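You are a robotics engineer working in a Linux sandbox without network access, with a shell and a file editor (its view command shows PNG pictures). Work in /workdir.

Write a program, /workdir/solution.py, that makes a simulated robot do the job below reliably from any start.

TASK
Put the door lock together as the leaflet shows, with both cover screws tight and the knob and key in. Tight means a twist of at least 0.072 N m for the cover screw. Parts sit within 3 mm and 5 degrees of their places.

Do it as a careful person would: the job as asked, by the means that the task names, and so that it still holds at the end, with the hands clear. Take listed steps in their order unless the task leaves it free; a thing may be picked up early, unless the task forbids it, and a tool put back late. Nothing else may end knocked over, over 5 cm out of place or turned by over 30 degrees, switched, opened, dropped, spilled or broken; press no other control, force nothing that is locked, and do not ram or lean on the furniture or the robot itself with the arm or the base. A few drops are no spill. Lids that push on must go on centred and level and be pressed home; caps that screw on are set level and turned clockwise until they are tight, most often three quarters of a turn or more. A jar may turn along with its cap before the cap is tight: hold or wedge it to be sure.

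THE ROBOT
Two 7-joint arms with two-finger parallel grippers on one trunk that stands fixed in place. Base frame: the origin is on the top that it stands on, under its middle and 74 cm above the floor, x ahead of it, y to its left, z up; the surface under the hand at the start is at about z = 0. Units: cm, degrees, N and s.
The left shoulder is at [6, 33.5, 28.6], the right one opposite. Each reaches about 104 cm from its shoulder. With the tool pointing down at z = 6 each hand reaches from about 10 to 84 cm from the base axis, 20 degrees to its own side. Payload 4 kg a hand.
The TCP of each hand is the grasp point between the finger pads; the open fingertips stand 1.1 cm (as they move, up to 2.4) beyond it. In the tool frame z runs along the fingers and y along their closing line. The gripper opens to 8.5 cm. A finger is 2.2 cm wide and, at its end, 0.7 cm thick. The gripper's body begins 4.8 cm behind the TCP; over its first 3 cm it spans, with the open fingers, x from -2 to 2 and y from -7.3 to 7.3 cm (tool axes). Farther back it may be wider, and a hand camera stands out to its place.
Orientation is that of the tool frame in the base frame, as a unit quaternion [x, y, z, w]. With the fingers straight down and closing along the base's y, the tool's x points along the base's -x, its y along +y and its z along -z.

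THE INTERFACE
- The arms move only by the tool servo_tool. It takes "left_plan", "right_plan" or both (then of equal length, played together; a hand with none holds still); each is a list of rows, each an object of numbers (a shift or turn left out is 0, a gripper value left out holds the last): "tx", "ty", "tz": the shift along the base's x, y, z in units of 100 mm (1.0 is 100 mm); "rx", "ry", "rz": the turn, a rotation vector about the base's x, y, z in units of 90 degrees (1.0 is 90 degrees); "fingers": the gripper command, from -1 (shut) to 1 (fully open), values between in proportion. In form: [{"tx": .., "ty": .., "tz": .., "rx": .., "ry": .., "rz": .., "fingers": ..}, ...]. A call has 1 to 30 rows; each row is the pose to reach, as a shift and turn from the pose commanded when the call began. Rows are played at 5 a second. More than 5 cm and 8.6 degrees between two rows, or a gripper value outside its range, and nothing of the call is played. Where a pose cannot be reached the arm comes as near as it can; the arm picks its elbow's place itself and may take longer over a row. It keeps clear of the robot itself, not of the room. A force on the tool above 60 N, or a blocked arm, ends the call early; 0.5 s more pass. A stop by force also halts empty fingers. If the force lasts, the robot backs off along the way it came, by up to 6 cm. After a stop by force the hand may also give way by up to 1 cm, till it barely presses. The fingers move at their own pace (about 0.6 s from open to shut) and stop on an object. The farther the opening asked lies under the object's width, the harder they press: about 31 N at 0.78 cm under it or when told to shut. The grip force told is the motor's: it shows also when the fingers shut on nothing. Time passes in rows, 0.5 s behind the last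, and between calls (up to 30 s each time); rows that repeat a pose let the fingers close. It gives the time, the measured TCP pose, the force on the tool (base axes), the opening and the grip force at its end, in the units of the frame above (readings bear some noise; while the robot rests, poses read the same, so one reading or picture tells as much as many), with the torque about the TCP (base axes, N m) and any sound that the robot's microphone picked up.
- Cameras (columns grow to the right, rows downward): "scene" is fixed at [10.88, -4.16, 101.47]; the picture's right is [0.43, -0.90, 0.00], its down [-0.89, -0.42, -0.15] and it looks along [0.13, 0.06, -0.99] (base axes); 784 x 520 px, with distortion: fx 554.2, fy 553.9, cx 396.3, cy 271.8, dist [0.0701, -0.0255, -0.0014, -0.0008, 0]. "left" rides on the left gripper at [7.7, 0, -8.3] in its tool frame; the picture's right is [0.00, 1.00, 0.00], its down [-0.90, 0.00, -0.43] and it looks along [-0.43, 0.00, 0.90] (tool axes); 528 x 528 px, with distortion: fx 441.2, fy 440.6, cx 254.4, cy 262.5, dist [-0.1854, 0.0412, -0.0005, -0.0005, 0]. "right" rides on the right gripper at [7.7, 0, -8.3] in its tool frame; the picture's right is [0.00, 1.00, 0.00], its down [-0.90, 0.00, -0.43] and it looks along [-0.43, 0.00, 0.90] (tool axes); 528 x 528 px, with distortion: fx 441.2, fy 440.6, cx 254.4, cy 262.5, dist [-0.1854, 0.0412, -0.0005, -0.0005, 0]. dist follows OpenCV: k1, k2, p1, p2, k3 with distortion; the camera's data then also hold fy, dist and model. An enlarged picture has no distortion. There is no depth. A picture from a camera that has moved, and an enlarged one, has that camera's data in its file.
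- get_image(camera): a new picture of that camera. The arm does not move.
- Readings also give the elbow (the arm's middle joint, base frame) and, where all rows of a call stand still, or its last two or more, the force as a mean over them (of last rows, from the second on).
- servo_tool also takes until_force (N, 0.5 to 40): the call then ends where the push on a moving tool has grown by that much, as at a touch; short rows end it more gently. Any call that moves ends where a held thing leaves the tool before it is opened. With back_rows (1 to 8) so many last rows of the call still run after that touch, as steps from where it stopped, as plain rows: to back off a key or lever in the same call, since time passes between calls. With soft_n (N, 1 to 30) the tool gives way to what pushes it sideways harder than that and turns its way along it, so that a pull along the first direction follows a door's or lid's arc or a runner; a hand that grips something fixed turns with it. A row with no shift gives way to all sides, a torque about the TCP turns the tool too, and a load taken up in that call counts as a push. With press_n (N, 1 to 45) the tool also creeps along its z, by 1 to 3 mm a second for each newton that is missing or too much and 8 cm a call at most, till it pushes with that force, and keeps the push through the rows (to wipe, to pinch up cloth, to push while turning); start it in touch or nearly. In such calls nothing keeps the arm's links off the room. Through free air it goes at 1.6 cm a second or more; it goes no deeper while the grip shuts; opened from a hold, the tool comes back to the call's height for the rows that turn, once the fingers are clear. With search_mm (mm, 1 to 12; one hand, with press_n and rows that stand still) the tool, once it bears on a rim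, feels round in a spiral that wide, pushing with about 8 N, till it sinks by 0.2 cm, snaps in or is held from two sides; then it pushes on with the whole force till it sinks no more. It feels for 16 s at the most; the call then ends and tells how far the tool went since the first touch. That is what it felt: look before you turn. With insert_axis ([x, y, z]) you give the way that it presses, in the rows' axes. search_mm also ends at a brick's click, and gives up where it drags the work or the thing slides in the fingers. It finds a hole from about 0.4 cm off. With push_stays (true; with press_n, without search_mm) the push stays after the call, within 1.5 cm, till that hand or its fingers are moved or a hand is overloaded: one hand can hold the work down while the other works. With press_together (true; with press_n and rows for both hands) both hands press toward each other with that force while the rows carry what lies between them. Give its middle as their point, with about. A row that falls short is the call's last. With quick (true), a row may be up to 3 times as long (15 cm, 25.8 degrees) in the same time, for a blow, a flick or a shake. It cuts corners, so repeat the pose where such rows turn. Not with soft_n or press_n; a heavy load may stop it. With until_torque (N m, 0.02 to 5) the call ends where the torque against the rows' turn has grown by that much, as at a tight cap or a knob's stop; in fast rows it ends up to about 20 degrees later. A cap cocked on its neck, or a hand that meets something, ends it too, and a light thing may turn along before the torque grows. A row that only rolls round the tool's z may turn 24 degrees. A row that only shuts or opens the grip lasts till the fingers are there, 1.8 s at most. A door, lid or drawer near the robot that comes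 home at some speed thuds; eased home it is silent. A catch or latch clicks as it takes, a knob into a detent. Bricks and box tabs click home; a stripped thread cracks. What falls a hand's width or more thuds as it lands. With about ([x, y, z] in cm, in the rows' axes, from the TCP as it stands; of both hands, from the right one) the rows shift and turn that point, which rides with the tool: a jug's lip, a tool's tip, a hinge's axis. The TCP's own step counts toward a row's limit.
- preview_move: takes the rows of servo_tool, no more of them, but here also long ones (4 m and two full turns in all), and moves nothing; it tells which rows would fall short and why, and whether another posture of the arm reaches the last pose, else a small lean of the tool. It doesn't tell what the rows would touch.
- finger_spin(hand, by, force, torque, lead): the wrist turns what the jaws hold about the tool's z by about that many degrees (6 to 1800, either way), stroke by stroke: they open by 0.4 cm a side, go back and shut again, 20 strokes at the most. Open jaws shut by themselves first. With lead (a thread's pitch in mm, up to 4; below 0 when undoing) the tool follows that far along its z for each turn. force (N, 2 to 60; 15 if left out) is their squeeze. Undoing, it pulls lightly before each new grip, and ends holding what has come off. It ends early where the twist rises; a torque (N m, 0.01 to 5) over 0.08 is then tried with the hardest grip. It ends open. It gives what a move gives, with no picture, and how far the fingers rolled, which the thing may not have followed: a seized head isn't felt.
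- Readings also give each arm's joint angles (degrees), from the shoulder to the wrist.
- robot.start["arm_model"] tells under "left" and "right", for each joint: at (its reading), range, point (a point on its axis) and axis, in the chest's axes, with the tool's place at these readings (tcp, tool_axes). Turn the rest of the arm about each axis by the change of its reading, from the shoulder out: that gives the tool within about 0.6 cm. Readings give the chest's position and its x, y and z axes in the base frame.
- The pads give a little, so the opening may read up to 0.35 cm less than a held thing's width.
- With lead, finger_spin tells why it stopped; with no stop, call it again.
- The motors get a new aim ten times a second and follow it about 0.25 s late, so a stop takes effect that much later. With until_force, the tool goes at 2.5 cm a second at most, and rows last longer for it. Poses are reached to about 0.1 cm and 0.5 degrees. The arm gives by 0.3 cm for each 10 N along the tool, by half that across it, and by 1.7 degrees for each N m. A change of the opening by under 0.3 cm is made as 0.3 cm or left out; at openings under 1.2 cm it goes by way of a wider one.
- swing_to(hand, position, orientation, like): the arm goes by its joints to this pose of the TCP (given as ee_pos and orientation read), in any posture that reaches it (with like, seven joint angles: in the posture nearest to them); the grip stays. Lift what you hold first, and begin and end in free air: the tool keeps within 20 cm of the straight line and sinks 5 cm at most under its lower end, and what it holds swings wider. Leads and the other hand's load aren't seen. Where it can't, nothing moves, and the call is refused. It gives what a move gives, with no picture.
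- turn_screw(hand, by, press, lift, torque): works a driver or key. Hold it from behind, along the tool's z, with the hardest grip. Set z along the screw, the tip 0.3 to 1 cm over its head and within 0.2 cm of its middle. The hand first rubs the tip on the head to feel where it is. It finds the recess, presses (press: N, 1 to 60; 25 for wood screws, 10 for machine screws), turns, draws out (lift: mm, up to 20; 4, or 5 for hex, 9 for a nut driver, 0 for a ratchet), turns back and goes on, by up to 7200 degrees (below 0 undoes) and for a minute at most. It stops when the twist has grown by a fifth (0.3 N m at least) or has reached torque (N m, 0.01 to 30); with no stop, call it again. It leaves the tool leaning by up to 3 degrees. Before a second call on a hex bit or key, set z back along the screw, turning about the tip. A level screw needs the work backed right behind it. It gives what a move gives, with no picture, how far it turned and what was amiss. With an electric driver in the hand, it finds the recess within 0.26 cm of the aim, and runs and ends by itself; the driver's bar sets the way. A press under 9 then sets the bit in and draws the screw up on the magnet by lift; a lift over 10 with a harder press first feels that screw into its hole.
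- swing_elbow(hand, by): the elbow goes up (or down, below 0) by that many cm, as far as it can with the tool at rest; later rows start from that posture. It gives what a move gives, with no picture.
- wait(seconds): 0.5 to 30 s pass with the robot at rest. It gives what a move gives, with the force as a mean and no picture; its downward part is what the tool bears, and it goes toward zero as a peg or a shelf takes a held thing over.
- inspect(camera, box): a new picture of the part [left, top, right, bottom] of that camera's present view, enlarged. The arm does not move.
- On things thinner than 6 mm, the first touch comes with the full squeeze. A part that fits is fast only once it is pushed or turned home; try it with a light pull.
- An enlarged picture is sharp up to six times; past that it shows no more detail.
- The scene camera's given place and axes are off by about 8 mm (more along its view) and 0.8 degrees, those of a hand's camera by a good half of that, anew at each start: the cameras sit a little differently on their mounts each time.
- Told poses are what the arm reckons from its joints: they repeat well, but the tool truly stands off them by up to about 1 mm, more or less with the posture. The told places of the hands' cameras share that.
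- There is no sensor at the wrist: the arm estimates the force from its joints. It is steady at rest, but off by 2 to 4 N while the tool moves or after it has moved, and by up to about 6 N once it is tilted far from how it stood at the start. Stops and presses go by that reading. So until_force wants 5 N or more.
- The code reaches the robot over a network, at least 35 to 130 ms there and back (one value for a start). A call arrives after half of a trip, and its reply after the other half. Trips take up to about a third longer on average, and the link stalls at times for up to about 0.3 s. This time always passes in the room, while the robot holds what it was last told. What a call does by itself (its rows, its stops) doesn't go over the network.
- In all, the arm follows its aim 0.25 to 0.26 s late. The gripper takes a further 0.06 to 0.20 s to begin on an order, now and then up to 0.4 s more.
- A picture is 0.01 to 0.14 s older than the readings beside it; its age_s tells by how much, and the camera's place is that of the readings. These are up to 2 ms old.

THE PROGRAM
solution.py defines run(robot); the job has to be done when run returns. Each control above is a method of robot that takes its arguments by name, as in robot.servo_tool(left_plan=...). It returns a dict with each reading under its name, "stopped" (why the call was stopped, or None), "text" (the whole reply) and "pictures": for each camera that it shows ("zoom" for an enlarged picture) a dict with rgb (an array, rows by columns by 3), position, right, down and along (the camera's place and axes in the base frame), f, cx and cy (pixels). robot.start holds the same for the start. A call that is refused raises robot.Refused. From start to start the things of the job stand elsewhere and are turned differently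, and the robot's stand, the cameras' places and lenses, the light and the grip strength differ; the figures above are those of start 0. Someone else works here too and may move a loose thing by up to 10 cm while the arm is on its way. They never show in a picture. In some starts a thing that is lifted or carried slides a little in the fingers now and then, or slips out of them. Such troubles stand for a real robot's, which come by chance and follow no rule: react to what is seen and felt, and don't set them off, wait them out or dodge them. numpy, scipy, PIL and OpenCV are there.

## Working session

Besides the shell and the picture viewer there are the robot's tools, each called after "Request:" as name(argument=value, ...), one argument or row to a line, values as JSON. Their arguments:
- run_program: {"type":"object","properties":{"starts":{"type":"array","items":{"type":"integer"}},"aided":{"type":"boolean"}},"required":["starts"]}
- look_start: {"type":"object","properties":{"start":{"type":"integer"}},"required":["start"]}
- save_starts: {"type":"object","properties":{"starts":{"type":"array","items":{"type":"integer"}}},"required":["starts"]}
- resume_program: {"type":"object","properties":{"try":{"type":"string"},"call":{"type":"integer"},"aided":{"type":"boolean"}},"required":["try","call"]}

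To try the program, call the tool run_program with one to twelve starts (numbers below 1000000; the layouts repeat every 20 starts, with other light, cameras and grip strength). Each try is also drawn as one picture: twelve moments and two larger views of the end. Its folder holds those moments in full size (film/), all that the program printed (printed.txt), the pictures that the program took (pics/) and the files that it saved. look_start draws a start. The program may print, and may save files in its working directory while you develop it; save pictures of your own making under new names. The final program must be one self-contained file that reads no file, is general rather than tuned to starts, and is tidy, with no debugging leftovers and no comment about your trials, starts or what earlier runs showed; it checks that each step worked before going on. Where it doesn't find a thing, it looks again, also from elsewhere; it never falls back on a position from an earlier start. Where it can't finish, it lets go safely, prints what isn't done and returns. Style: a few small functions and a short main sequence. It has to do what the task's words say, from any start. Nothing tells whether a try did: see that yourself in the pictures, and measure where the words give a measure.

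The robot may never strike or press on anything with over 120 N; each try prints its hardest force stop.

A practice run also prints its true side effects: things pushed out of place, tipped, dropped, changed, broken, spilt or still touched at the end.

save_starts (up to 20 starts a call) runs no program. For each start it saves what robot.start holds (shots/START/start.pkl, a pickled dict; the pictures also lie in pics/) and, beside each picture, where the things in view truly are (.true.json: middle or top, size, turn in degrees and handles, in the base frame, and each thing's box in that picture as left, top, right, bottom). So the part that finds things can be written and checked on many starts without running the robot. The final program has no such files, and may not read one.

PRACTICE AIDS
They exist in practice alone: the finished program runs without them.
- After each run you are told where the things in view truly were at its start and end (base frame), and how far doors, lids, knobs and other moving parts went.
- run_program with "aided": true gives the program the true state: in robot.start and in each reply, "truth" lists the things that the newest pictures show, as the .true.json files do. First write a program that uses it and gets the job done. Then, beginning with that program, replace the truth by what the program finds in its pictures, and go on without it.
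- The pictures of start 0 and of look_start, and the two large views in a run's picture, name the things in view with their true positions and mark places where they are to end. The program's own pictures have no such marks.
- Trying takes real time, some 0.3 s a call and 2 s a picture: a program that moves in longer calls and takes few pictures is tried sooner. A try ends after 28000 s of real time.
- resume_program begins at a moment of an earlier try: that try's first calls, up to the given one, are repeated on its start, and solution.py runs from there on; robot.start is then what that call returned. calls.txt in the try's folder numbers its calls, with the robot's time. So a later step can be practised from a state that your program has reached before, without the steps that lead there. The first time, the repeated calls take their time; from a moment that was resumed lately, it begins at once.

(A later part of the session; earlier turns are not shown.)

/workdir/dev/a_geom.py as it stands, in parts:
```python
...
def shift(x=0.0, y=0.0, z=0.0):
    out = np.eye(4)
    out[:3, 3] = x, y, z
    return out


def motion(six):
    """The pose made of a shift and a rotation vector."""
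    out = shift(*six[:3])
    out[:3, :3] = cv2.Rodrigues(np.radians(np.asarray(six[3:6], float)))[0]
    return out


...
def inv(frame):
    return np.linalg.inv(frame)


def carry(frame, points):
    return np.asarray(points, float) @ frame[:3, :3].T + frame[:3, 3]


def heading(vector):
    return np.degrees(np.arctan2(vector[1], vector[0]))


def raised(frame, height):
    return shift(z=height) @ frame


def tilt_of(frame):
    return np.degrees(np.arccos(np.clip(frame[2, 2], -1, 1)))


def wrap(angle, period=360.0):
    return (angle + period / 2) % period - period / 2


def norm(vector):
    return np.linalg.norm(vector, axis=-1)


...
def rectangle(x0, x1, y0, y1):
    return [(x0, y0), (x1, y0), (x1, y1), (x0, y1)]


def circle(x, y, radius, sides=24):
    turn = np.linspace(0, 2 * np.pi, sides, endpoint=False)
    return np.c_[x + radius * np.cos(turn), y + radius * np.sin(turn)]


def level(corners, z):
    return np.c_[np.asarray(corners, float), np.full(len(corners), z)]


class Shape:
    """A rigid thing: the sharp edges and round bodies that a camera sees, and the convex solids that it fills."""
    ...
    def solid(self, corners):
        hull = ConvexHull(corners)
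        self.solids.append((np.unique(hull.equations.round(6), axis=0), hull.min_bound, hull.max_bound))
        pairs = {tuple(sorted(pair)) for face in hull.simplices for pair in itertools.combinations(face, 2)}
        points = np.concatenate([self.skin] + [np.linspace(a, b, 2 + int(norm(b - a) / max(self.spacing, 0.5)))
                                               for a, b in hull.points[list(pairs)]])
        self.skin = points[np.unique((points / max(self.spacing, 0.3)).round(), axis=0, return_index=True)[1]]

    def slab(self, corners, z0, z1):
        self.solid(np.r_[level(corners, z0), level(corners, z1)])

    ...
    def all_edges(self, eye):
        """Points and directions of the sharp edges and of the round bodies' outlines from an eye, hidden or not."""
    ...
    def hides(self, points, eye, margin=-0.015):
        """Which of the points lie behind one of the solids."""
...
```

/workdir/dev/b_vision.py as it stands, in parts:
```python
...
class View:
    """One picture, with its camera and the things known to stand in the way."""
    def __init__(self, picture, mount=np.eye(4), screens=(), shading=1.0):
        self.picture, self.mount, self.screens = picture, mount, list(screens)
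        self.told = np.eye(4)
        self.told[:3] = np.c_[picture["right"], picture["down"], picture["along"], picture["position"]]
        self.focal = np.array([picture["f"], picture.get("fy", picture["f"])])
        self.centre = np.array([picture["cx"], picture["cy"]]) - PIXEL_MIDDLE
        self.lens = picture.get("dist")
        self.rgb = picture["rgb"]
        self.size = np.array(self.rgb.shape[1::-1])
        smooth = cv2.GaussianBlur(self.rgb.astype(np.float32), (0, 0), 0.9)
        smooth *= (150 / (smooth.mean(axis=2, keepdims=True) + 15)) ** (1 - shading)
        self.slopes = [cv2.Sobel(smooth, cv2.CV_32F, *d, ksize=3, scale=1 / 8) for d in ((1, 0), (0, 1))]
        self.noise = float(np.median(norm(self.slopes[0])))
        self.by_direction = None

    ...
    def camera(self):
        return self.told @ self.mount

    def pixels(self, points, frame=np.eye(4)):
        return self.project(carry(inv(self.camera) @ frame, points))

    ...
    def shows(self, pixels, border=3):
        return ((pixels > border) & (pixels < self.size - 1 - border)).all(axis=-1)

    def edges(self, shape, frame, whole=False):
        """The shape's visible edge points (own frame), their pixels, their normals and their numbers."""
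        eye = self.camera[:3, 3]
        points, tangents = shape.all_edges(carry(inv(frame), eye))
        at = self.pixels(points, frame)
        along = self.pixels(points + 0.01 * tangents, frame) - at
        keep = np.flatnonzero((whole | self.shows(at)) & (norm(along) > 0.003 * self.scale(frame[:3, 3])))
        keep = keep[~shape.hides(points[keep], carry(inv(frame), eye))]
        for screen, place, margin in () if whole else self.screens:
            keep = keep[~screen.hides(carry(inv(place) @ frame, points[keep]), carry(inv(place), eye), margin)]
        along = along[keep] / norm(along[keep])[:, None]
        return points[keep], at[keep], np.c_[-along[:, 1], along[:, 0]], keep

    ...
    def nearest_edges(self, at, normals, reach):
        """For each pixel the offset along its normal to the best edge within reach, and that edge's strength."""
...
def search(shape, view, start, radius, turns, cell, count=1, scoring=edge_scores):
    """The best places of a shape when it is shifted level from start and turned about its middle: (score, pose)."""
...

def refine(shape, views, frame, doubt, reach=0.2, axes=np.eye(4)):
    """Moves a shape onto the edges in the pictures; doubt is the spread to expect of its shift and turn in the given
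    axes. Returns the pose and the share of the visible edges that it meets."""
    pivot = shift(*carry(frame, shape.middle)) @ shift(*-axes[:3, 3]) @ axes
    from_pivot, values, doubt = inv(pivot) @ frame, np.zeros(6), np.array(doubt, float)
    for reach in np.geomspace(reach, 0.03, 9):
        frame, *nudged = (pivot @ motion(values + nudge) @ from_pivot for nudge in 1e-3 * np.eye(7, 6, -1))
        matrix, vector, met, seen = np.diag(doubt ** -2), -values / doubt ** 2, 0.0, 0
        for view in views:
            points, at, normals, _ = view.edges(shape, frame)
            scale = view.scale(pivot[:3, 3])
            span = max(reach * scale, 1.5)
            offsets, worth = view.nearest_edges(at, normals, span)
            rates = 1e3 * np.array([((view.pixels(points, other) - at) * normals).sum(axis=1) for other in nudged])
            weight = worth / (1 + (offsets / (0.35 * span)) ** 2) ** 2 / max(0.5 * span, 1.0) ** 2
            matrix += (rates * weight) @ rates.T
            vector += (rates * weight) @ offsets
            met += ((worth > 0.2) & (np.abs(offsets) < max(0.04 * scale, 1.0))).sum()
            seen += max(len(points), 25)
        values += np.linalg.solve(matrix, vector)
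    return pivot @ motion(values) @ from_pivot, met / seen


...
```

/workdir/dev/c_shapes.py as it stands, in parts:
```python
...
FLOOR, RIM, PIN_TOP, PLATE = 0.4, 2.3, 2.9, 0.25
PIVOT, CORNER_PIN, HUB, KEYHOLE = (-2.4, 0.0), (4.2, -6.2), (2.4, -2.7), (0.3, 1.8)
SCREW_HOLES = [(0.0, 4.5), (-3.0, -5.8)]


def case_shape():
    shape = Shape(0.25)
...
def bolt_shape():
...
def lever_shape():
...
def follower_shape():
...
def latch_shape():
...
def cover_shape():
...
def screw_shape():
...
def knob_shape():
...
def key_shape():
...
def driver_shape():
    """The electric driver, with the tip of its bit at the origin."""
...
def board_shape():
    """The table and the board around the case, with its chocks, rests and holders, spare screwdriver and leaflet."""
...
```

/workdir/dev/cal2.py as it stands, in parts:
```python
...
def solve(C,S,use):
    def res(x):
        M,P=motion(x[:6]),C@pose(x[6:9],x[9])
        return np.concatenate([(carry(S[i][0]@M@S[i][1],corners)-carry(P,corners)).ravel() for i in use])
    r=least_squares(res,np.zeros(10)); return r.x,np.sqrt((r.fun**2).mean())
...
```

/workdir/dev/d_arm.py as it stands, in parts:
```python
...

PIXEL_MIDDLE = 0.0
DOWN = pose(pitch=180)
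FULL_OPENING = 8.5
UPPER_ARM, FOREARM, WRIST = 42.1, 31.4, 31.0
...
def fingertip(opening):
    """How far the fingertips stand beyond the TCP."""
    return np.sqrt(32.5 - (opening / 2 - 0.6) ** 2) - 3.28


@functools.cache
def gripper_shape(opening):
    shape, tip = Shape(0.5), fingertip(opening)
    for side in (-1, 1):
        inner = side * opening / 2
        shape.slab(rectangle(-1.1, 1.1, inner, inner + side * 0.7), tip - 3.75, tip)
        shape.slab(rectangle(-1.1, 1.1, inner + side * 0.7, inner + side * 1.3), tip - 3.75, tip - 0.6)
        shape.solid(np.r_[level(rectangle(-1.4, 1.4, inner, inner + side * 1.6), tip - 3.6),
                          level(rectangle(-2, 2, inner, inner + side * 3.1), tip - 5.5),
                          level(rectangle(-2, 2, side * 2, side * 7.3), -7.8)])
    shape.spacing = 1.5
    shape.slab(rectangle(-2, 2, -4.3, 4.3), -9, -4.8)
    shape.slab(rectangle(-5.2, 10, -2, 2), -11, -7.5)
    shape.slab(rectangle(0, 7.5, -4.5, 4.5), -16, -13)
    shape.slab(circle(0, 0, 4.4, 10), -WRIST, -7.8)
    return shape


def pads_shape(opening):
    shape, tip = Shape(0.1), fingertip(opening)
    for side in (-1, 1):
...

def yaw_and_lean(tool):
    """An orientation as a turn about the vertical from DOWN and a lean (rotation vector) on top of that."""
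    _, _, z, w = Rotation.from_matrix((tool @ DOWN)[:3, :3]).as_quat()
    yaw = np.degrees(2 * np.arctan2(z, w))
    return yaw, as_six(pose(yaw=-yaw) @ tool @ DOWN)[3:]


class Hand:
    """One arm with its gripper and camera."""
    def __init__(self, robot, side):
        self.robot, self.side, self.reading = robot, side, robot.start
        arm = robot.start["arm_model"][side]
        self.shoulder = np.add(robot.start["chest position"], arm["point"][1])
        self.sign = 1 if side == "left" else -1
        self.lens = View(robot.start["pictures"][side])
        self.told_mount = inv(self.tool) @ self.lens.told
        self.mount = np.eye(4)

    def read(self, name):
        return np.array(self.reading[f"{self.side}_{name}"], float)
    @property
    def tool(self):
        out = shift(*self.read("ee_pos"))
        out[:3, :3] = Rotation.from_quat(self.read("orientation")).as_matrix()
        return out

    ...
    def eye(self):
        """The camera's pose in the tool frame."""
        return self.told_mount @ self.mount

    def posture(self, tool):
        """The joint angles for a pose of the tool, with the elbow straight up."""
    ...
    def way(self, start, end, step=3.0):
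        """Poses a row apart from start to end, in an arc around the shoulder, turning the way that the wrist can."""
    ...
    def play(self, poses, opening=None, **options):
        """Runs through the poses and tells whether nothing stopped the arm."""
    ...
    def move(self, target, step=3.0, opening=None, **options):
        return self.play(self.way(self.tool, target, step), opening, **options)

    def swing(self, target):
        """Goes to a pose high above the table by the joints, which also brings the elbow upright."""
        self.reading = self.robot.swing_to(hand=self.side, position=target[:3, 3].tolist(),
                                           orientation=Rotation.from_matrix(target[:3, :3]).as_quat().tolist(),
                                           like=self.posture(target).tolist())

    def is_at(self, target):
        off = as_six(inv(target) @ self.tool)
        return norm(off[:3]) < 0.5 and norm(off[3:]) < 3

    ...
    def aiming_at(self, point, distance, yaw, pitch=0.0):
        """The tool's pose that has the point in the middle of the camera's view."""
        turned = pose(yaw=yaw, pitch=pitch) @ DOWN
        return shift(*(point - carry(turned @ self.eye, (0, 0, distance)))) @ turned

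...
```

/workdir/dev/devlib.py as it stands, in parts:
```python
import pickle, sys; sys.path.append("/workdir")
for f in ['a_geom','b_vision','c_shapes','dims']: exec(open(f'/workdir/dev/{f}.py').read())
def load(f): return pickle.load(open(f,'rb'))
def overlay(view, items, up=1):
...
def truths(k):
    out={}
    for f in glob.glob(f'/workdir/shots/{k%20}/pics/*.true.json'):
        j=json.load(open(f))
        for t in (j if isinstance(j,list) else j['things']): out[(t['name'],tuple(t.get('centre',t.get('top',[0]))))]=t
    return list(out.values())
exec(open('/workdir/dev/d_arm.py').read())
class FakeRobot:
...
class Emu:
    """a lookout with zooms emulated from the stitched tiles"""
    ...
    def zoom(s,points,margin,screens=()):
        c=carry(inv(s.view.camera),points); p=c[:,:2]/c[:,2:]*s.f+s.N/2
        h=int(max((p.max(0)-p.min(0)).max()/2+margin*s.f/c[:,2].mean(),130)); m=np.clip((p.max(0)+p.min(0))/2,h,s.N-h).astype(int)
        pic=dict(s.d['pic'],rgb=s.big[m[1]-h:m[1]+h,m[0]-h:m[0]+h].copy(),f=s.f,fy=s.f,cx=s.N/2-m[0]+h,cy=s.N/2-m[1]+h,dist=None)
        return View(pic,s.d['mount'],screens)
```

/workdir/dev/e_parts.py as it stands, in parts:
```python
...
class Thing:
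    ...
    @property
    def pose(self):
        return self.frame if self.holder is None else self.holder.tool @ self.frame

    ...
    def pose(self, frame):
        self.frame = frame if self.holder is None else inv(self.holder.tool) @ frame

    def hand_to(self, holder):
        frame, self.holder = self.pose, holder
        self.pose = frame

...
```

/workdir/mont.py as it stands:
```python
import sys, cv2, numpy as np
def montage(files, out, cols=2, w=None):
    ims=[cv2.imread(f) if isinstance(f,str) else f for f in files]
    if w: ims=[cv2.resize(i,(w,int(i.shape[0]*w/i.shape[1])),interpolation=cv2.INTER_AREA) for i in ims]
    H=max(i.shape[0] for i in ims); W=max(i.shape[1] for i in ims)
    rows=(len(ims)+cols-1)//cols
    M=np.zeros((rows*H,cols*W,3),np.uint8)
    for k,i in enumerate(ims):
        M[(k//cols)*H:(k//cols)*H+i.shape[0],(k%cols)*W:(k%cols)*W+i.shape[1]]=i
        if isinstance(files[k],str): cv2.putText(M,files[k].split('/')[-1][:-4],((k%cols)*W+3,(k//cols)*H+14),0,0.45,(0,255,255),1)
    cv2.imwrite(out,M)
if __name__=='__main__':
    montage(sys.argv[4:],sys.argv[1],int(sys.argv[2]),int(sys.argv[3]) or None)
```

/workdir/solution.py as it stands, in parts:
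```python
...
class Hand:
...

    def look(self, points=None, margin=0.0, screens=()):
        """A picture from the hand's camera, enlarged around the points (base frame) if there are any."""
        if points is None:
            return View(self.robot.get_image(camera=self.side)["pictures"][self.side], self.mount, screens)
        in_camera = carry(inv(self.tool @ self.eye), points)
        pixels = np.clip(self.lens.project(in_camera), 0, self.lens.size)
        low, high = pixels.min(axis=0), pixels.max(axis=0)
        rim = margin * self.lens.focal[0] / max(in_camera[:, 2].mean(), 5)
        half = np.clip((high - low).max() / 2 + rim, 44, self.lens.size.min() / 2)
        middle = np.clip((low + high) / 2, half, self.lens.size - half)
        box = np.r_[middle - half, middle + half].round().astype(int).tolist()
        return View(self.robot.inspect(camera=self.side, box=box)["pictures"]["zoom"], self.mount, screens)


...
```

View /workdir/tmp/m.png

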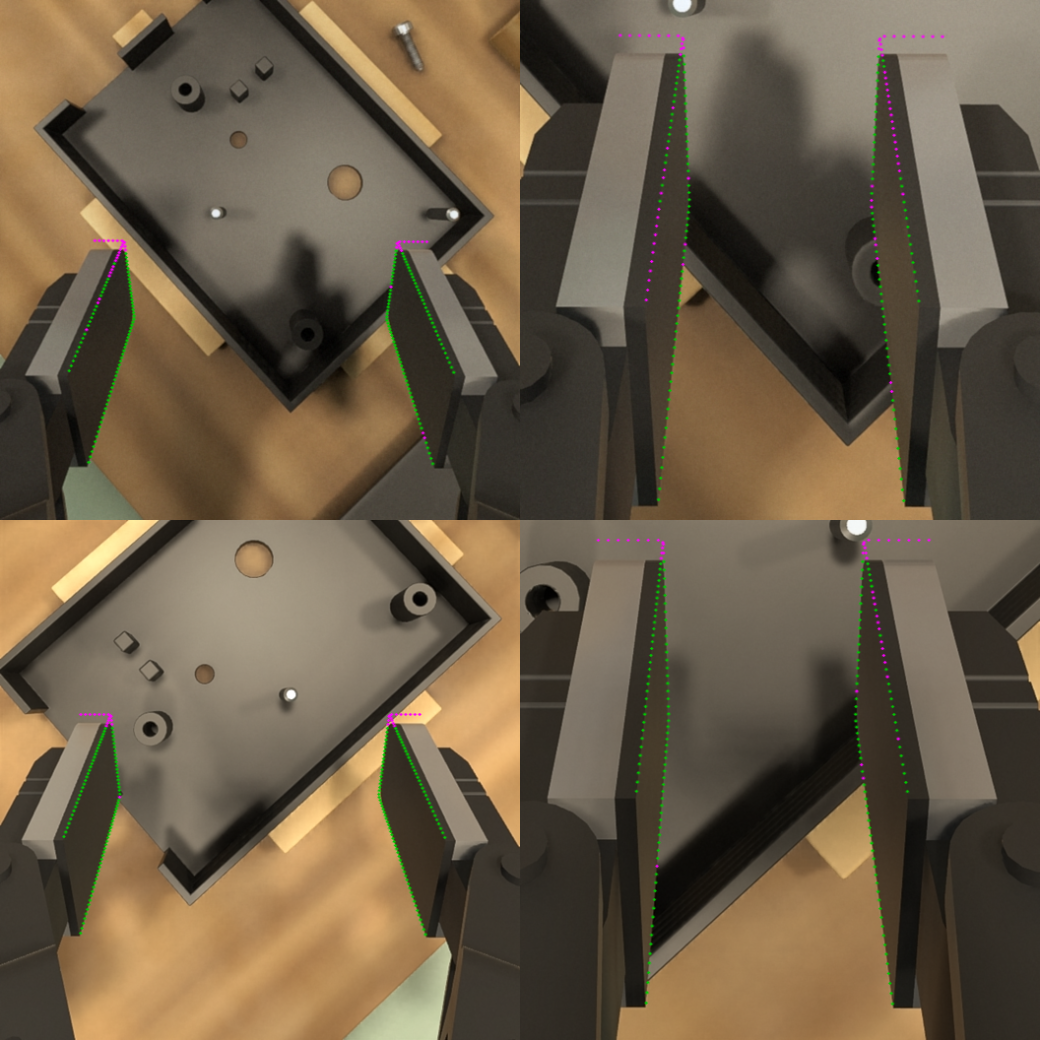

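```bash
cd /workdir && python3 - <<'EOF'
import re
p='dev/d_arm.py'; s=open(p).read()
a=s.index('@functools.cache\ndef gripper_shape'); b=s.index('def yaw_and_lean')
s=s[:a]+'''@functools.cache
def gripper_shape(opening, with_wrist=True):
    shape, tip = Shape(0.5), fingertip(opening)
    for side in (-1, 1):
        inner = side * opening / 2
        shape.slab(rectangle(-1.1, 1.1, inner, inner + side * 0.7), tip - 3.75, tip)
        shape.slab(rectangle(-1.1, 1.1, inner + side * 0.7, inner + side * 1.3), tip - 3.75, tip - 0.6)
        shape.solid(np.r_[level(rectangle(-1.4, 1.4, inner, inner + side * 1.6), tip - 3.6),
                          level(rectangle(-2, 2, inner, inner + side * 3.1), tip - 5.5),
                          level(rectangle(-2, 2, side * 2, side * 7.3), -7.8)])
    shape.spacing = 1.5
    shape.slab(rectangle(-2, 2, -4.3, 4.3), -9, -4.8)
    if with_wrist:
        shape.slab(rectangle(-5.2, 10, -2, 2), -11, -7.5)
        shape.slab(rectangle(0, 7.5, -4.5, 4.5), -16, -13)
        shape.slab(circle(0, 0, 4.4, 10), -WRIST, -7.8)
    return shape


'''+s[b:]
s=s.replace('def tool(self)','def pose(self)').replace('self.tool','self.pose').replace('PIXEL_MIDDLE = 0.0\n','')
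s=s.replace('''        self.mount = np.eye(4)

    def read''','''        self.mount, self.load = np.eye(4), None

    def read''')
open(p,'w').write(s)
p='dev/b_vision.py'; s=open(p).read()
s=s.replace(' - PIXEL_MIDDLE','')
s=s.replace('''        for screen, place, margin in () if whole else self.screens:
            keep = keep[~screen.hides(carry(inv(place) @ frame, points[keep]), carry(inv(place), eye), margin)]
''','''        for screen, place, margin in () if whole else self.screens:
            if screen is not shape:
                keep = keep[~screen.hides(carry(inv(place) @ frame, points[keep]), carry(inv(place), eye), margin)]
''')
a=s.index('def refine('); 
s=s[:a]+'''def refine(shape, views, frame, doubt, reach=0.2, pivot=None):
    """Moves a shape onto the edges in the pictures; doubt is the spread to expect of its shift and turn about the
    pivot. Returns the pose and the share of the visible edges that it meets."""
    pivot = shift(*carry(frame, shape.middle)) if pivot is None else pivot
    from_pivot, values, doubt = inv(pivot) @ frame, np.zeros(6), np.array(doubt, float)
    for reach in np.geomspace(reach, 0.03, 9):
        frame, *nudged = (pivot @ motion(values + nudge) @ from_pivot for nudge in 1e-3 * np.eye(7, 6, -1))
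        matrix, vector, met, seen = np.diag(doubt ** -2), -values / doubt ** 2, 0.0, 0
        for view in views:
            points, at, normals, _ = view.edges(shape, frame)
            scale = view.scale(pivot[:3, 3])
            span = max(reach * scale, 1.5)
            offsets, worth = view.nearest_edges(at, normals, span)
            rates = 1e3 * np.array([((view.pixels(points, other) - at) * normals).sum(axis=1) for other in nudged])
            weight = worth / (1 + (offsets / (0.35 * span)) ** 2) ** 2 / (0.33 * span) ** 2 * 60 / max(len(at), 60)
            matrix += (rates * weight) @ rates.T
            vector += (rates * weight) @ offsets
            met += ((worth > 0.2) & (np.abs(offsets) < max(0.04 * scale, 1.0))).sum()
            seen += max(len(points), 25)
        values += np.linalg.solve(matrix, vector)
    return pivot @ motion(values) @ from_pivot, met / seen


def best_fit(fits):
    return max(fits, key=lambda fit: fit[1])


def locate(shape, view, starts, radius, turns, doubt, cell=0.1, scoring=edge_scores):
    """Searches around each of the starts and refines what it finds: the best pose and its share."""
    found = [search(shape, view, start, radius, turns, cell, 1, scoring)[0][1] for start in starts]
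    return best_fit(refine(shape, [view], frame, doubt, 2 * cell) for frame in found)
'''
open(p,'w').write(s)
EOF
cat dev/t2.py dev/t3.py
```

```text
exec(open('/workdir/dev/devlib.py').read())
import time
from mont import montage
P={'dead bolt':(bolt_shape(),[pose((0,0,-.3)),pose((0,0,-1),roll=12),pose((0,0,1.2),roll=-15)],.2,360,1),
 'latch follower':(follower_shape(),[pose()],.12,360,3),'spring latch':(latch_shape(),[pose()],.2,360,1),
 'door knob':(knob_shape(),[pose()],.15,1,3),'cover screw':(screw_shape(),[pose((0,0,.19),pitch=82)],.1,360,1)}
for run in sys.argv[1:]:
    k=int(run.split('start')[1]); T=truths(k)
    for n in range(4):
        e=Emu(run,n); v=e.view; c=v.camera[:3,3]
        for name,(sh,rests,cell,per,g) in P.items():
            t=time.time(); f=[]
            turns=np.arange(0,per,np.degrees(1.8*cell/sh.radius))
            for r in rests:
                for dx,dy in itertools.product(np.arange(g)-(g-1)/2,repeat=2):
                    st=shift(c[0]+dx*48/g,c[1]+dy*48/g,e.case[2,3])@shift(*-carry(r,sh.middle)[:2])@r
                    f+=search(sh,v,st,24/g,turns,cell,6 if g==1 else 2)
            f.sort(key=lambda a:-a[0]); tt=time.time()-t
            tr=[np.array(x['centre']) for x in T if x['name']==name]
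            vis=sum(bool(v.shows(v.pixels(x),15)) for x in tr)
            o=[]
            for s,F in f[:5]:
                ok=min(norm(carry(F,sh.middle)[:2]-x[:2]) for x in tr)<1.3
                o.append(f"{'*' if ok else ''}{s:.2f}")
            if vis: print(k,n,name[-6:],vis,' '.join(o),round(tt,1))
exec(open('/workdir/dev/devlib.py').read())
import time
def sil():
    shape = Shape(0.06)
    shape.ring(0, 0, 0.165, 0)
    shape.post(0, 0, 0.25, 0.08, 1.8)
    shape.post(0, 0, 0.455, 1.8, 2.1, rims=[1.8])
    shape.post(0, 0, 0.36, 2.1, 2.2, rims=[2.2])
    return shape
P={'cover screw':(sil(),[pose((0,0,.19),pitch=82)],.08,360,1),'latch follower':(follower_shape(),[pose()],.1,360,1)}
for BAL,SH,full in ((1,0,1),(1,0,0),(1,.25,0),(0,0,0)):
  print('BAL',BAL,SH,full)
  for run in sys.argv[1:]:
    k=int(run.split('start')[1]); T=truths(k)
    for n in range(4):
        e=Emu(run,n)
        vs=[View(load(f'{run}/s{n}_{i}{j}.pkl')['pic'],e.d['mount'],shading=SH) for i in range(3) for j in range(3)] if not full else [View(e.d['pic'],e.d['mount'],shading=SH)]
        for name,(sh,rests,cell,per,g) in P.items():
            tr=[np.array(x['centre']) for x in T if x['name']==name]
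            vis=sum(bool(e.view.shows(e.view.pixels(x),15)) for x in tr)
            if not vis: continue
            t=time.time(); f=[]
            turns=np.arange(0,per,np.degrees(1.8*cell/sh.radius))
            for v in vs:
                d=v.camera[:3,:3]@np.r_[(v.size/2-v.centre)/v.focal,1]; c=v.camera[:3,3]+d*(1-v.camera[2,3])/d[2]
                for r in rests:
                    st=shift(c[0],c[1],e.case[2,3])@shift(*-carry(r,sh.middle)[:2])@r
                    f+=search(sh,v,st,24 if full else 10,turns,cell,7 if full else 3)
            f.sort(key=lambda a:-a[0]); tt=time.time()-t
            o=[]
            for s,F in f[:7]:
                ok=min(norm(carry(F,sh.middle)[:2]-x[:2]) for x in tr)<1.3
                o.append(f"{'*' if ok else ''}{s:.2f}")
            print(k,n,name[-6:],vis,' '.join(o),round(tt,1))
```

```bash
cd /workdir && cat > dev/e_parts.py <<'EOF'


# ---------------------------------------------------------------- the things on the table

class Thing:
    """Something on the table. Its pose, where known, is kept relative to its holder: the case or a hand."""

    def __init__(self, name, shape):
        self.name, self.shape = name, shape
        self.holder, self.frame = None, None

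    @property
    def pose(self):
        return self.frame if self.holder is None or self.frame is None else self.holder.pose @ self.frame

    @pose.setter
    def pose(self, frame):
        self.frame = frame if self.holder is None or frame is None else inv(self.holder.pose) @ frame

    def hand_to(self, holder):
        frame, self.holder = self.pose, holder
        self.pose = frame

    @property
    def middle(self):
        return carry(self.pose, self.shape.middle)

    @property
    def skin(self):
        return carry(self.pose, self.shape.skin)


class Part(Thing):
    """A thing to be handled. The pads go to the pinch point, where it is width wide, with their tips depth below it;
    across is the gripper's yaw on it, or None if it is round. It looks the same after a turn by period. seat is its
    place in the lock and home its holder (both in the case's frame); rests are the ways it may lie on the board.
    It is let go drop above its seat."""

    def __init__(self, name, shape, seat, pinch, width, depth, across=None, period=360, home=None,
                 rests=(np.eye(4),), drop=0.03):
        super().__init__(name, shape)
        self.seat, self.home, self.rests, self.period, self.drop = seat, home, rests, period, drop
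        self.pinch, self.width, self.depth, self.across = pinch, width, depth, across
        self.tiny = shape.radius < 1.3
        self.scoring = colour_scores if self.tiny else edge_scores
        self.shading = 0.25 if self.tiny else 1.0

    def seats(self):
        return [self.seat @ pose(yaw=turn) for turn in range(0, 360, self.period)]

    def turns(self, frame, cell, span=360):
        """Level turns, close enough together for a search in cells of this size."""
        span = min(span, self.period if tilt_of(frame) < 40 else 360)
        radius = norm(((self.shape.skin - self.shape.middle) @ frame[:3, :3].T)[:, :2]).max()
        return np.linspace(-span / 2, span / 2, 1 + 2 * int(np.ceil(np.radians(span) * radius / (4 * cell))))

    def rested(self, frame, level):
        """The nearest pose in which the part lies on the board (at this level), on the table or in its holder."""
        middle, poses = carry(frame, self.shape.middle), []
        for rest in self.rests:
            turned = pose(yaw=yaw_and_lean(frame @ inv(rest) @ DOWN)[0]) @ rest
            for height in (0, -BOARD_TOP, 0 if self.home is None else self.home[2, 3]):
                poses.append(shift(*(middle - carry(turned, self.shape.middle))[:2], level + height) @ turned)
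        return min(poses, key=lambda other: norm(carry(other - frame, self.shape.skin)).max())

    def grip_yaws(self, frame):
        if tilt_of(frame) > 40:
            return heading(frame[:, 2]) + np.array([0, 180])
        if self.across is None:
            return np.arange(0, 360, 20)
        return heading(frame[:, 0]) + self.across + np.array([0, 180])

    def grip(self, frame, yaw, lean):
        """The tool's pose on the part lying at frame, at the possible yaw nearest to the given one."""
        yaw = min(self.grip_yaws(frame), key=lambda other: abs(wrap(other - yaw)))
        if tilt_of(frame) > 40:
            base = pose(carry(frame, self.pinch), yaw)
        else:
            base = frame @ pose(self.pinch, yaw - heading(frame[:, 0]))
        sin, cos = np.sin(np.radians(abs(lean))), np.cos(np.radians(lean))
        from_corner = min(1.1, 0.6 * self.depth / max(sin, 0.01))
        from_tip = (self.depth - from_corner * sin) / cos
        return base @ pose(pitch=lean) @ DOWN @ shift(np.sign(lean) * (1.1 - from_corner), 0,
                                                      from_tip - fingertip(self.width))


def lock_parts():
    """The parts in the leaflet's order, and the driver."""
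    over_an_edge = [np.eye(4), pose((0, 0, -1), roll=12), pose((0, 0, 1.2), roll=-15)]
    parts = [Part("dead bolt", bolt_shape(), shift(*PIVOT, FLOOR), (0, 8.85, 1.24), 2.58, 0.44, 90,
                  rests=over_an_edge)]
    parts += [Part(f"lever {n}", lever_shape(), shift(*PIVOT, FLOOR + 0.3 * n), (0, 2.3, 0.15), 2.2, 0.3, 90,
                   home=shift(x, 31.05, 0.8), drop=0.22) for n, x in enumerate((4.4, -1.8, -8), 1)]
    parts += [Part("follower", follower_shape(), shift(*HUB, 0.05), (0, 0, 1.7), 1.8, 0.5),
              Part("latch", latch_shape(), shift(HUB[0], -1.93, FLOOR), (0, 3.62, 0.55), 0.6, 0.35, 90),
              Part("cover", cover_shape(), shift(z=RIM), (*HUB, 0.85), 2.58, 0.45, heading(HUB) + 90,
                   home=shift(-6, -19.5, 1.2))]
    parts += [Part(f"screw {n}", screw_shape(), shift(*hole, RIM + PLATE - 1.8), (0, 0, 1.95), 0.9, 0.4, period=20,
                   rests=[pose((0, 0, 0.19), pitch=82)]) for n, hole in enumerate(SCREW_HOLES, 1)]
    parts += [Part("knob", knob_shape(), shift(*HUB, 0.45), (0, 0, 6), 4.8, 1.4, period=90,
                   home=shift(13.5, -4.5, 0.3)),
              Part("key", key_shape(), shift(*KEYHOLE, 0.05), (0, 0, 6.05), 0.42, 1.0, 0, home=shift(13.7, 4, 0.2)),
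              Part("driver", driver_shape(), DRIVER_HOME, (0, 0, 18.5), 4.2, 3.0, 0, home=DRIVER_HOME)]
    return {part.name: part for part in parts}
EOF
python3 - <<'EOF'
p='/workdir/dev/c_shapes.py'; s=open(p).read()
s=s.replace('''SCREW_HOLES = [(0.0, 4.5), (-3.0, -5.8)]
''','''SCREW_HOLES = [(0.0, 4.5), (-3.0, -5.8)]
BOARD_TOP = 1.0
DRIVER_HOME = shift(13, -25, 0.6)
''')
s+='''

def stand_shape():
    """The robot's camera post and the feet of its arms."""
    shape = Shape(1.5)
    for x, y in ((0, 0), (6, 33.5), (6, -33.5)):
        shape.slab(circle(x, y, 5.5, 10), 0, 30)
    return shape
'''
open(p,'w').write(s)
p='/workdir/dev/b_vision.py'; s=open(p).read()
s=s.replace('''    def edges(self, shape, frame, whole=False):''','''    def unscreened(self, points, shape):
        """The numbers of those points (base frame) of a shape that no other thing hides."""
        keep, eye = np.arange(len(points)), self.camera[:3, 3]
        for screen, place, margin in self.screens:
            if screen is not shape:
                keep = keep[~screen.hides(carry(inv(place), points[keep]), carry(inv(place), eye), margin)]
        return keep

    def edges(self, shape, frame, whole=False):''')
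a=s.index('        eye = self.camera[:3, 3]\n        points, tangents'); b=s.index('        along = along[keep]')
s=s[:a]+'''        eye = carry(inv(frame), self.camera[:3, 3])
        points, tangents = shape.all_edges(eye)
        at = self.pixels(points, frame)
        along = self.pixels(points + 0.01 * tangents, frame) - at
        keep = np.flatnonzero((whole | self.shows(at)) & (norm(along) > 0.003 * self.scale(frame[:3, 3])))
        keep = keep[~shape.hides(points[keep], eye)]
        if not whole:
            keep = keep[self.unscreened(carry(frame, points[keep]), shape)]
'''+s[b:]
open(p,'w').write(s)
EOF
cat > dev/f_bench.py <<'EOF'


# ---------------------------------------------------------------- the workbench

HIGH = 32.0
FAR_ENOUGH = 2.0


class Unfinished(Exception):
    """A step of the job could not be done."""


class Bench:
    """The two hands and what is known of the things on the table."""

    def __init__(self, robot):
        self.hands = [Hand(robot, "left"), Hand(robot, "right")]
        self.parts = lock_parts()
        self.case, self.board = Thing("case", case_shape()), Thing("board", board_shape())
        stand = Thing("stand", stand_shape())
        stand.pose = np.eye(4)
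        self.things = [self.case, self.board, stand, *self.parts.values()]
        self.landmark = self.case

    def lay_out(self, case_pose):
        """Notes where the case lies, and with it the board and the holders on it."""
        self.case.pose = case_pose
        self.board.holder, self.board.frame = self.case, np.eye(4)
        for part in self.parts.values():
            part.holder, part.frame = self.case, part.home

    def known(self):
        return [thing for thing in self.things if thing.frame is not None]

    def clearance(self, shape, frame, ignore=()):
        """How near a shape at this pose comes to the things."""
        gap, middle = FAR_ENOUGH, carry(frame, shape.middle)
        for thing in self.known():
            if thing not in ignore and norm(thing.middle - middle) < thing.shape.radius + shape.radius + gap:
                between = inv(thing.pose) @ frame
                gap = min(thing.shape.distance(carry(between, shape.skin), gap),
                          shape.distance(carry(inv(between), thing.shape.skin), gap))
        return gap

    def route(self, hand, end):
        """The poses up, across and down to the end, no higher than what stands in the way asks for."""
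        start, load = hand.pose, hand.load
        movers = [(gripper_shape(round(hand.opening, 1)), np.eye(4))] + ([(load.shape, load.frame)] if load else [])
        for height in np.arange(min(start[2, 3], end[2, 3]), 50, 1.0):
            up, over = (raised(tool, max(0, height - tool[2, 3])) for tool in (start, end))
            across = [up] + hand.way(up, over)
            if all(self.clearance(shape, tool @ frame, [load]) > 1.2 for tool in across for shape, frame in movers):
                break
        return hand.way(start, up) + across + [over] + hand.way(over, end)

    def travel(self, hand, target, opening=None):
        """Takes a hand to the target: by its joints and high up if it is empty and the way is long."""
        if not hand.load and np.abs(hand.read("joint angles") - hand.posture(target)).max() > 40:
            if hand.pose[2, 3] < HIGH - 1:
                hand.move(raised(hand.pose, HIGH - hand.pose[2, 3]))
            hand.swing(raised(target, max(0, HIGH - target[2, 3])))
        return hand.play(self.route(hand, target), opening)

    def park(self, hand):
        """Takes a hand to its own side of the table."""
        rest = pose((42, 45 * hand.sign, HIGH), 135 * hand.sign) @ DOWN
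        if not hand.is_at(rest):
            self.travel(hand, rest)

    def make_room_for(self, hand):
        self.park(self.hands[hand is self.hands[0]])

    def look(self, hand, points=None, margin=0.5, shading=1.0):
        """A view from the hand, enlarged around the points if there are any."""
        screens = [(thing.shape, thing.pose, -0.08) for thing in self.known()]
        screens.append((gripper_shape(round(hand.opening, 1), with_wrist=False), hand.pose, 0.03))
        return View(hand.picture(points, margin), hand.mount, screens, shading)
EOF
cat > dev/g_finding.py <<'EOF'


# ---------------------------------------------------------------- finding things

LOOKOUTS = [(33, 8), (33, 33), (33, -8), (33, -33), (24, 20), (24, -20), (44, 20), (44, -20), (44, 44), (44, -44)]
CALIBRATION_VIEWS = [(-100, 30, 24), (-80, -15, 22), (0, 5, 26), (80, -15, 22), (100, 30, 21)]
LEVEL = (0.3, 0.3, 0.3, 1, 1, 2)
LOOSE = (0.3, 0.3, 0.5, 5, 5, 4)
AT_REST = (0.3, 0.3, 0.08, 0.1, 0.1, 4)
SEEN = 0.52


def go_above(bench, x, y):
    """Takes the nearer hand's camera high above this place and returns the hand."""
    hand = bench.hands[y < 0]
    bench.make_room_for(hand)
    bench.travel(hand, hand.aiming_at(np.array([x, y, 0]), HIGH + 11, 90 * hand.sign, 25.5))
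    return hand


def find_case(bench):
    shape = bench.case.shape
    for x, y in LOOKOUTS:
        view = bench.look(go_above(bench, x, y))
        for _, guess in search(shape, view, pose((x, y, BOARD_TOP)), 22, range(0, 360, 3), 0.25, 2):
            found, share = locate(shape, view, [raised(guess, z) for z in (-0.8, 0, 0.8)], 1, [-1.5, 0, 1.5], LEVEL)
            if share > 0.6:
                return bench.lay_out(pose(found[:3, 3], heading(found[:, 0])))
    raise Unfinished("the lock case was not found")


def calibrate(bench, hand):
    """Finds how the camera sits on the hand, and where the case lies, from several views of the case."""
    bench.make_room_for(hand)
    case, corners, sights = bench.case, level(rectangle(-5, 5, -7, 7), 1.5), []
    for turn, pitch, distance in CALIBRATION_VIEWS:
        yaw = heading(case.middle - hand.shoulder) + 180 + hand.sign * turn
        hand.play(bench.route(hand, hand.aiming_at(case.middle, distance, yaw, pitch)))
        view = View(hand.picture(), hand.mount)
        found, share = locate(case.shape, view, [raised(case.pose, z) for z in np.linspace(-1.6, 1.6, 9)], 2.5,
                              [-1, 0, 1], LEVEL)
        if share > 0.6:
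            sights.append((view.told, carry(inv(view.camera) @ found, corners)))
    if len(sights) < 4:
        raise Unfinished("the case was not seen well enough")

    def misfit(values):
        lying = carry(case.pose @ pose(values[6:9], values[9]), corners)
        return np.ravel([carry(told @ motion(values[:6]), seen) - lying for told, seen in sights])

    values = least_squares(misfit, np.zeros(10)).x
    hand.mount = motion(values[:6])
    case.pose = case.pose @ pose(values[6:9], values[9])


def examine(bench, hand, part, guess, slack):
    """Takes a close look for the part within slack of the guess, notes its pose and tells whether it is there."""
    view = bench.look(hand, carry(guess, part.shape.skin), slack, part.shading)
    turns = part.turns(guess, 0.08, 360 if part.shape.radius < 2 or part.period < 360 else 16)
    loose, share = locate(part.shape, view, [guess], slack, turns, LOOSE, 0.08, part.scoring)
    resting = refine(part.shape, [view], part.rested(loose, bench.case.pose[2, 3]), AT_REST, 0.15)
    found, share = best_fit([resting, (loose, share - 0.06)])
    if share > SEEN:
        part.pose = found
    return share > SEEN


def candidates(bench, part, view, radius):
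    """Likely poses of a part within radius of the place under the camera, the best first."""
    cell, found = min(0.2, 0.1 + 0.02 * part.shape.radius), []
    for rest in part.rests:
        tiles = 3 if np.ptp(carry(rest, part.shape.skin)[:, 2]) > 1.2 * part.shape.radius else 1
        for tile in itertools.product((2 * np.arange(tiles) + 1 - tiles) * radius / tiles, repeat=2):
            offset = view.camera[:2, 3] + tile - carry(rest, part.shape.middle)[:2]
            found += search(part.shape, view, shift(*offset, bench.case.pose[2, 3]) @ rest, radius / tiles,
                            part.turns(rest, cell), cell, 6 // tiles, part.scoring)
    return [frame for score, frame in sorted(found, key=lambda fit: -fit[0]) if score > (0.4 if part.tiny else 0.15)
            and len(view.unscreened(carry(frame, [part.shape.middle]) + (0, 0, 0.2), part.shape))]


def survey(bench, parts, lookouts=LOOKOUTS):
    """Looks over the table from one place after another till these parts are found."""
    for x, y in lookouts:
        missing = [part for part in parts if part.frame is None]
        if not missing:
            return
        hand = go_above(bench, x, y)
        picture = hand.picture()
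        for part in missing:
            view = View(picture, hand.mount, bench.screens(hand))
            any(examine(bench, hand, part, guess, 0.8) for guess in candidates(bench, part, view, 24)[:4])
EOF
python3 - <<'EOF'
p='/workdir/dev/f_bench.py'; s=open(p).read()
a=s.index('    def look(')
s=s[:a]+'''    def screens(self, hand):
        """What may stand in the way of the hand's camera."""
        fingers = gripper_shape(round(hand.opening, 1), with_wrist=False)
        return [(thing.shape, thing.pose, -0.08) for thing in self.known()] + [(fingers, hand.pose, 0.03)]

    def look(self, hand, points=None, margin=0.5, shading=1.0):
        """A view from the hand, enlarged around the points if there are any."""
        return View(hand.picture(points, margin), hand.mount, self.screens(hand), shading)
'''
open(p,'w').write(s)
p='/workdir/dev/devlib.py'; s=open(p).read()
s=s.replace("exec(open('/workdir/dev/d_arm.py').read())","for f in sorted(glob.glob('/workdir/dev/[d-y]_*.py')): exec(compile(open(f).read(),f,'exec'))")
s=s.replace("for f in ['a_geom','b_vision','c_shapes','dims']: exec(open(f'/workdir/dev/{f}.py').read())","for f in ['a_geom','b_vision','c_shapes','dims']: exec(compile(open(f'/workdir/dev/{f}.py').read(),f,'exec'))")
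open(p,'w').write(s)
EOF
cat > dev/t8.py <<'EOF'
exec(open('/workdir/dev/devlib.py').read())
import time
names={'dead bolt':'dead bolt','latch':'spring latch','follower':'latch follower','knob':'door knob','screw 1':'cover screw','screw 2':'cover screw'}
for run in sys.argv[1:]:
    k=int(run.split('start')[1]); T=truths(k); b=Bench(FakeRobot(k))
    for n in range(4):
        e=Emu(run,n); h=b.hands[n<2]
        if n==0: b.lay_out(e.case); b.parts['knob'].frame=None
        h.mount=e.d['mount']; tool=e.view.told@inv(h.told_mount); h.reading={**h.reading,f'{h.side}_ee_pos':tool[:3,3],f'{h.side}_orientation':Rotation.from_matrix(tool[:3,:3]).as_quat()}
        h.picture=lambda points=None,margin=0: e.d['pic'] if points is None else e.zoom(points,margin).picture
        for name,tn in names.items():
            part=b.parts[name]
            tr=[np.array(x['centre']) for x in T if x['name']==tn]
            if part.frame is not None: continue
            t=time.time(); v=View(e.d['pic'],h.mount,b.screens(h)); o=[]
            _s=search; sc={}
            def search(*a):
                r=_s(*a); sc.update({id(F):s for s,F in r}); return r
            C=candidates(b,part,v,24); search=_s; tt=time.time()-t
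            _b=best_fit; last=[]
            def best_fit(f):
                f=list(f); last[:]=[round(x[1],2) for x in f]; return _b(f)
            for F in C[:4]:
                ok=examine(b,h,part,F,.8); d=min(norm(carry(F,part.shape.middle)[:2]-x[:2]) for x in tr)
                o.append(f"{'*' if d<1.3 else ''}{sc[id(F)]:.2f}:{last[0]:.2f}/{last[1]+.06:.2f}")
                if ok: o.append(str(min(((part.middle-x).round(2) for x in tr),key=norm))+f' {tilt_of(part.pose):.0f}'); break
            best_fit=_b
            print(k,n,name,sum(bool(v.shows(v.pixels(x),15)) for x in tr),' '.join(o),round(tt,1),round(time.time()-t-tt,1))
EOF
python3 dev/t8.py runs/009_start29 runs/009_start32
```

```text
29 0 dead bolt 0  0.9 0.0
29 0 latch 0 0.33:0.27/0.28 0.32:0.30/0.32 0.30:0.22/0.22 0.29:0.29/0.39 0.4 0.7
29 0 follower 0 0.29:0.30/0.34 0.29:0.22/0.23 0.27:0.28/0.37 0.25:0.22/0.20 0.7 0.8
29 0 knob 1 *0.42:0.91/0.90 [ 0.03 -0.05 -0.04] 0 0.3 0.1
29 0 screw 1 2 *0.75:0.46/0.47 *0.74:0.39/0.37 2.2 0.8
29 0 screw 2 2 *0.75:0.46/0.47 *0.74:0.39/0.37 2.2 0.8
29 1 dead bolt 0 0.41:0.44/0.47 0.41:0.36/0.36 0.39:0.18/0.41 0.35:0.36/0.41 0.8 0.4
29 1 latch 0 0.32:0.22/0.21 0.27:0.19/0.19 0.4 0.3
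29 1 follower 0 0.33:0.24/0.25 0.23:0.20/0.19 0.20:0.10/0.17 0.18:0.12/0.13 0.7 0.8
29 1 screw 1 1 *0.72:0.51/0.50 2.0 0.4
29 1 screw 2 1 *0.72:0.51/0.50 2.0 0.4
29 2 dead bolt 1 *0.53:0.42/0.47 *0.49:0.86/0.84 [ 0.03  0.09 -0.01] 0 0.8 0.2
29 2 latch 1 *0.49:0.68/0.76 [0.08 0.05 0.03] 2 0.4 0.2
29 2 follower 0 0.33:0.22/0.26 0.30:0.32/0.33 0.28:0.15/0.18 0.25:0.21/0.23 0.7 1.0
29 2 screw 1 1 *0.69:0.45/0.44 0.45:0.37/0.43 2.1 0.8
29 2 screw 2 1 *0.69:0.45/0.44 0.45:0.37/0.43 2.0 0.8
29 3 follower 1 *0.40:0.71/0.69 [-0.01  0.06  0.04] 0 0.7 0.2
29 3 screw 1 0  2.0 0.0
29 3 screw 2 0  2.0 0.0
32 0 dead bolt 1 *0.57:0.49/0.52 *0.50:0.50/0.50 *0.46:0.89/0.89 [-0.05  0.05 -0.22] 0 0.8 0.3
32 0 latch 1 *0.47:0.77/0.77 [ 0.16  0.01 -0.08] 0 0.4 0.2
32 0 follower 1 0.35:0.21/0.22 *0.33:0.75/0.76 [ 0.18 -0.02 -0.02] 0 0.7 0.5
32 0 knob 1 *0.28:0.63/0.65 [ 0.12 -0.15 -0.  ] 0 0.3 0.2
32 0 screw 1 1 *0.79:0.60/0.60 [ 0.04 -0.07  0.01] 82 2.0 0.4
32 0 screw 2 1 *0.79:0.60/0.60 [ 0.04 -0.07  0.01] 82 2.0 0.4
```

```bash
cd /workdir && cat > dev/t9.py <<'EOF'
exec(open('/workdir/dev/devlib.py').read())
from mont import montage
ims=[]
for run in sys.argv[1:]:
    k=int(run.split('start')[1]); T=truths(k); part=lock_parts()['screw 1']
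    for n in range(4):
        e=Emu(run,n)
        for x in [np.array(x['centre']) for x in T if x['name']=='cover screw']:
            if not e.view.shows(e.view.pixels(x),15): continue
            g=shift(x[0]-1.1,x[1],e.case[2,3])@part.rests[0]
            z=e.zoom(carry(g,part.shape.skin),.8); v=View(z.picture,z.mount,shading=.25)
            sc,F=search(part.shape,v,g,.8,part.turns(g,.08),.08,1,colour_scores)[0]
            F,s=refine(part.shape,[v],F,AT_REST,.15); print(k,n,round(sc,2),round(s,2))
            c=v.pixels(part.shape.middle,F).astype(int)*4
            im=overlay(v,[(part.shape,F)],4); ims.append(im[max(0,c[1]-200):c[1]+200,max(0,c[0]-200):c[0]+200])
montage(ims,'tmp/m.png',3,400)
EOF
python3 dev/t9.py runs/009_start29 runs/009_start32
```

```text
29 0 0.8 0.41
29 0 0.8 0.33
29 1 0.75 0.51
29 2 0.8 0.43
32 0 0.82 0.5
32 2 0.81 0.52
```

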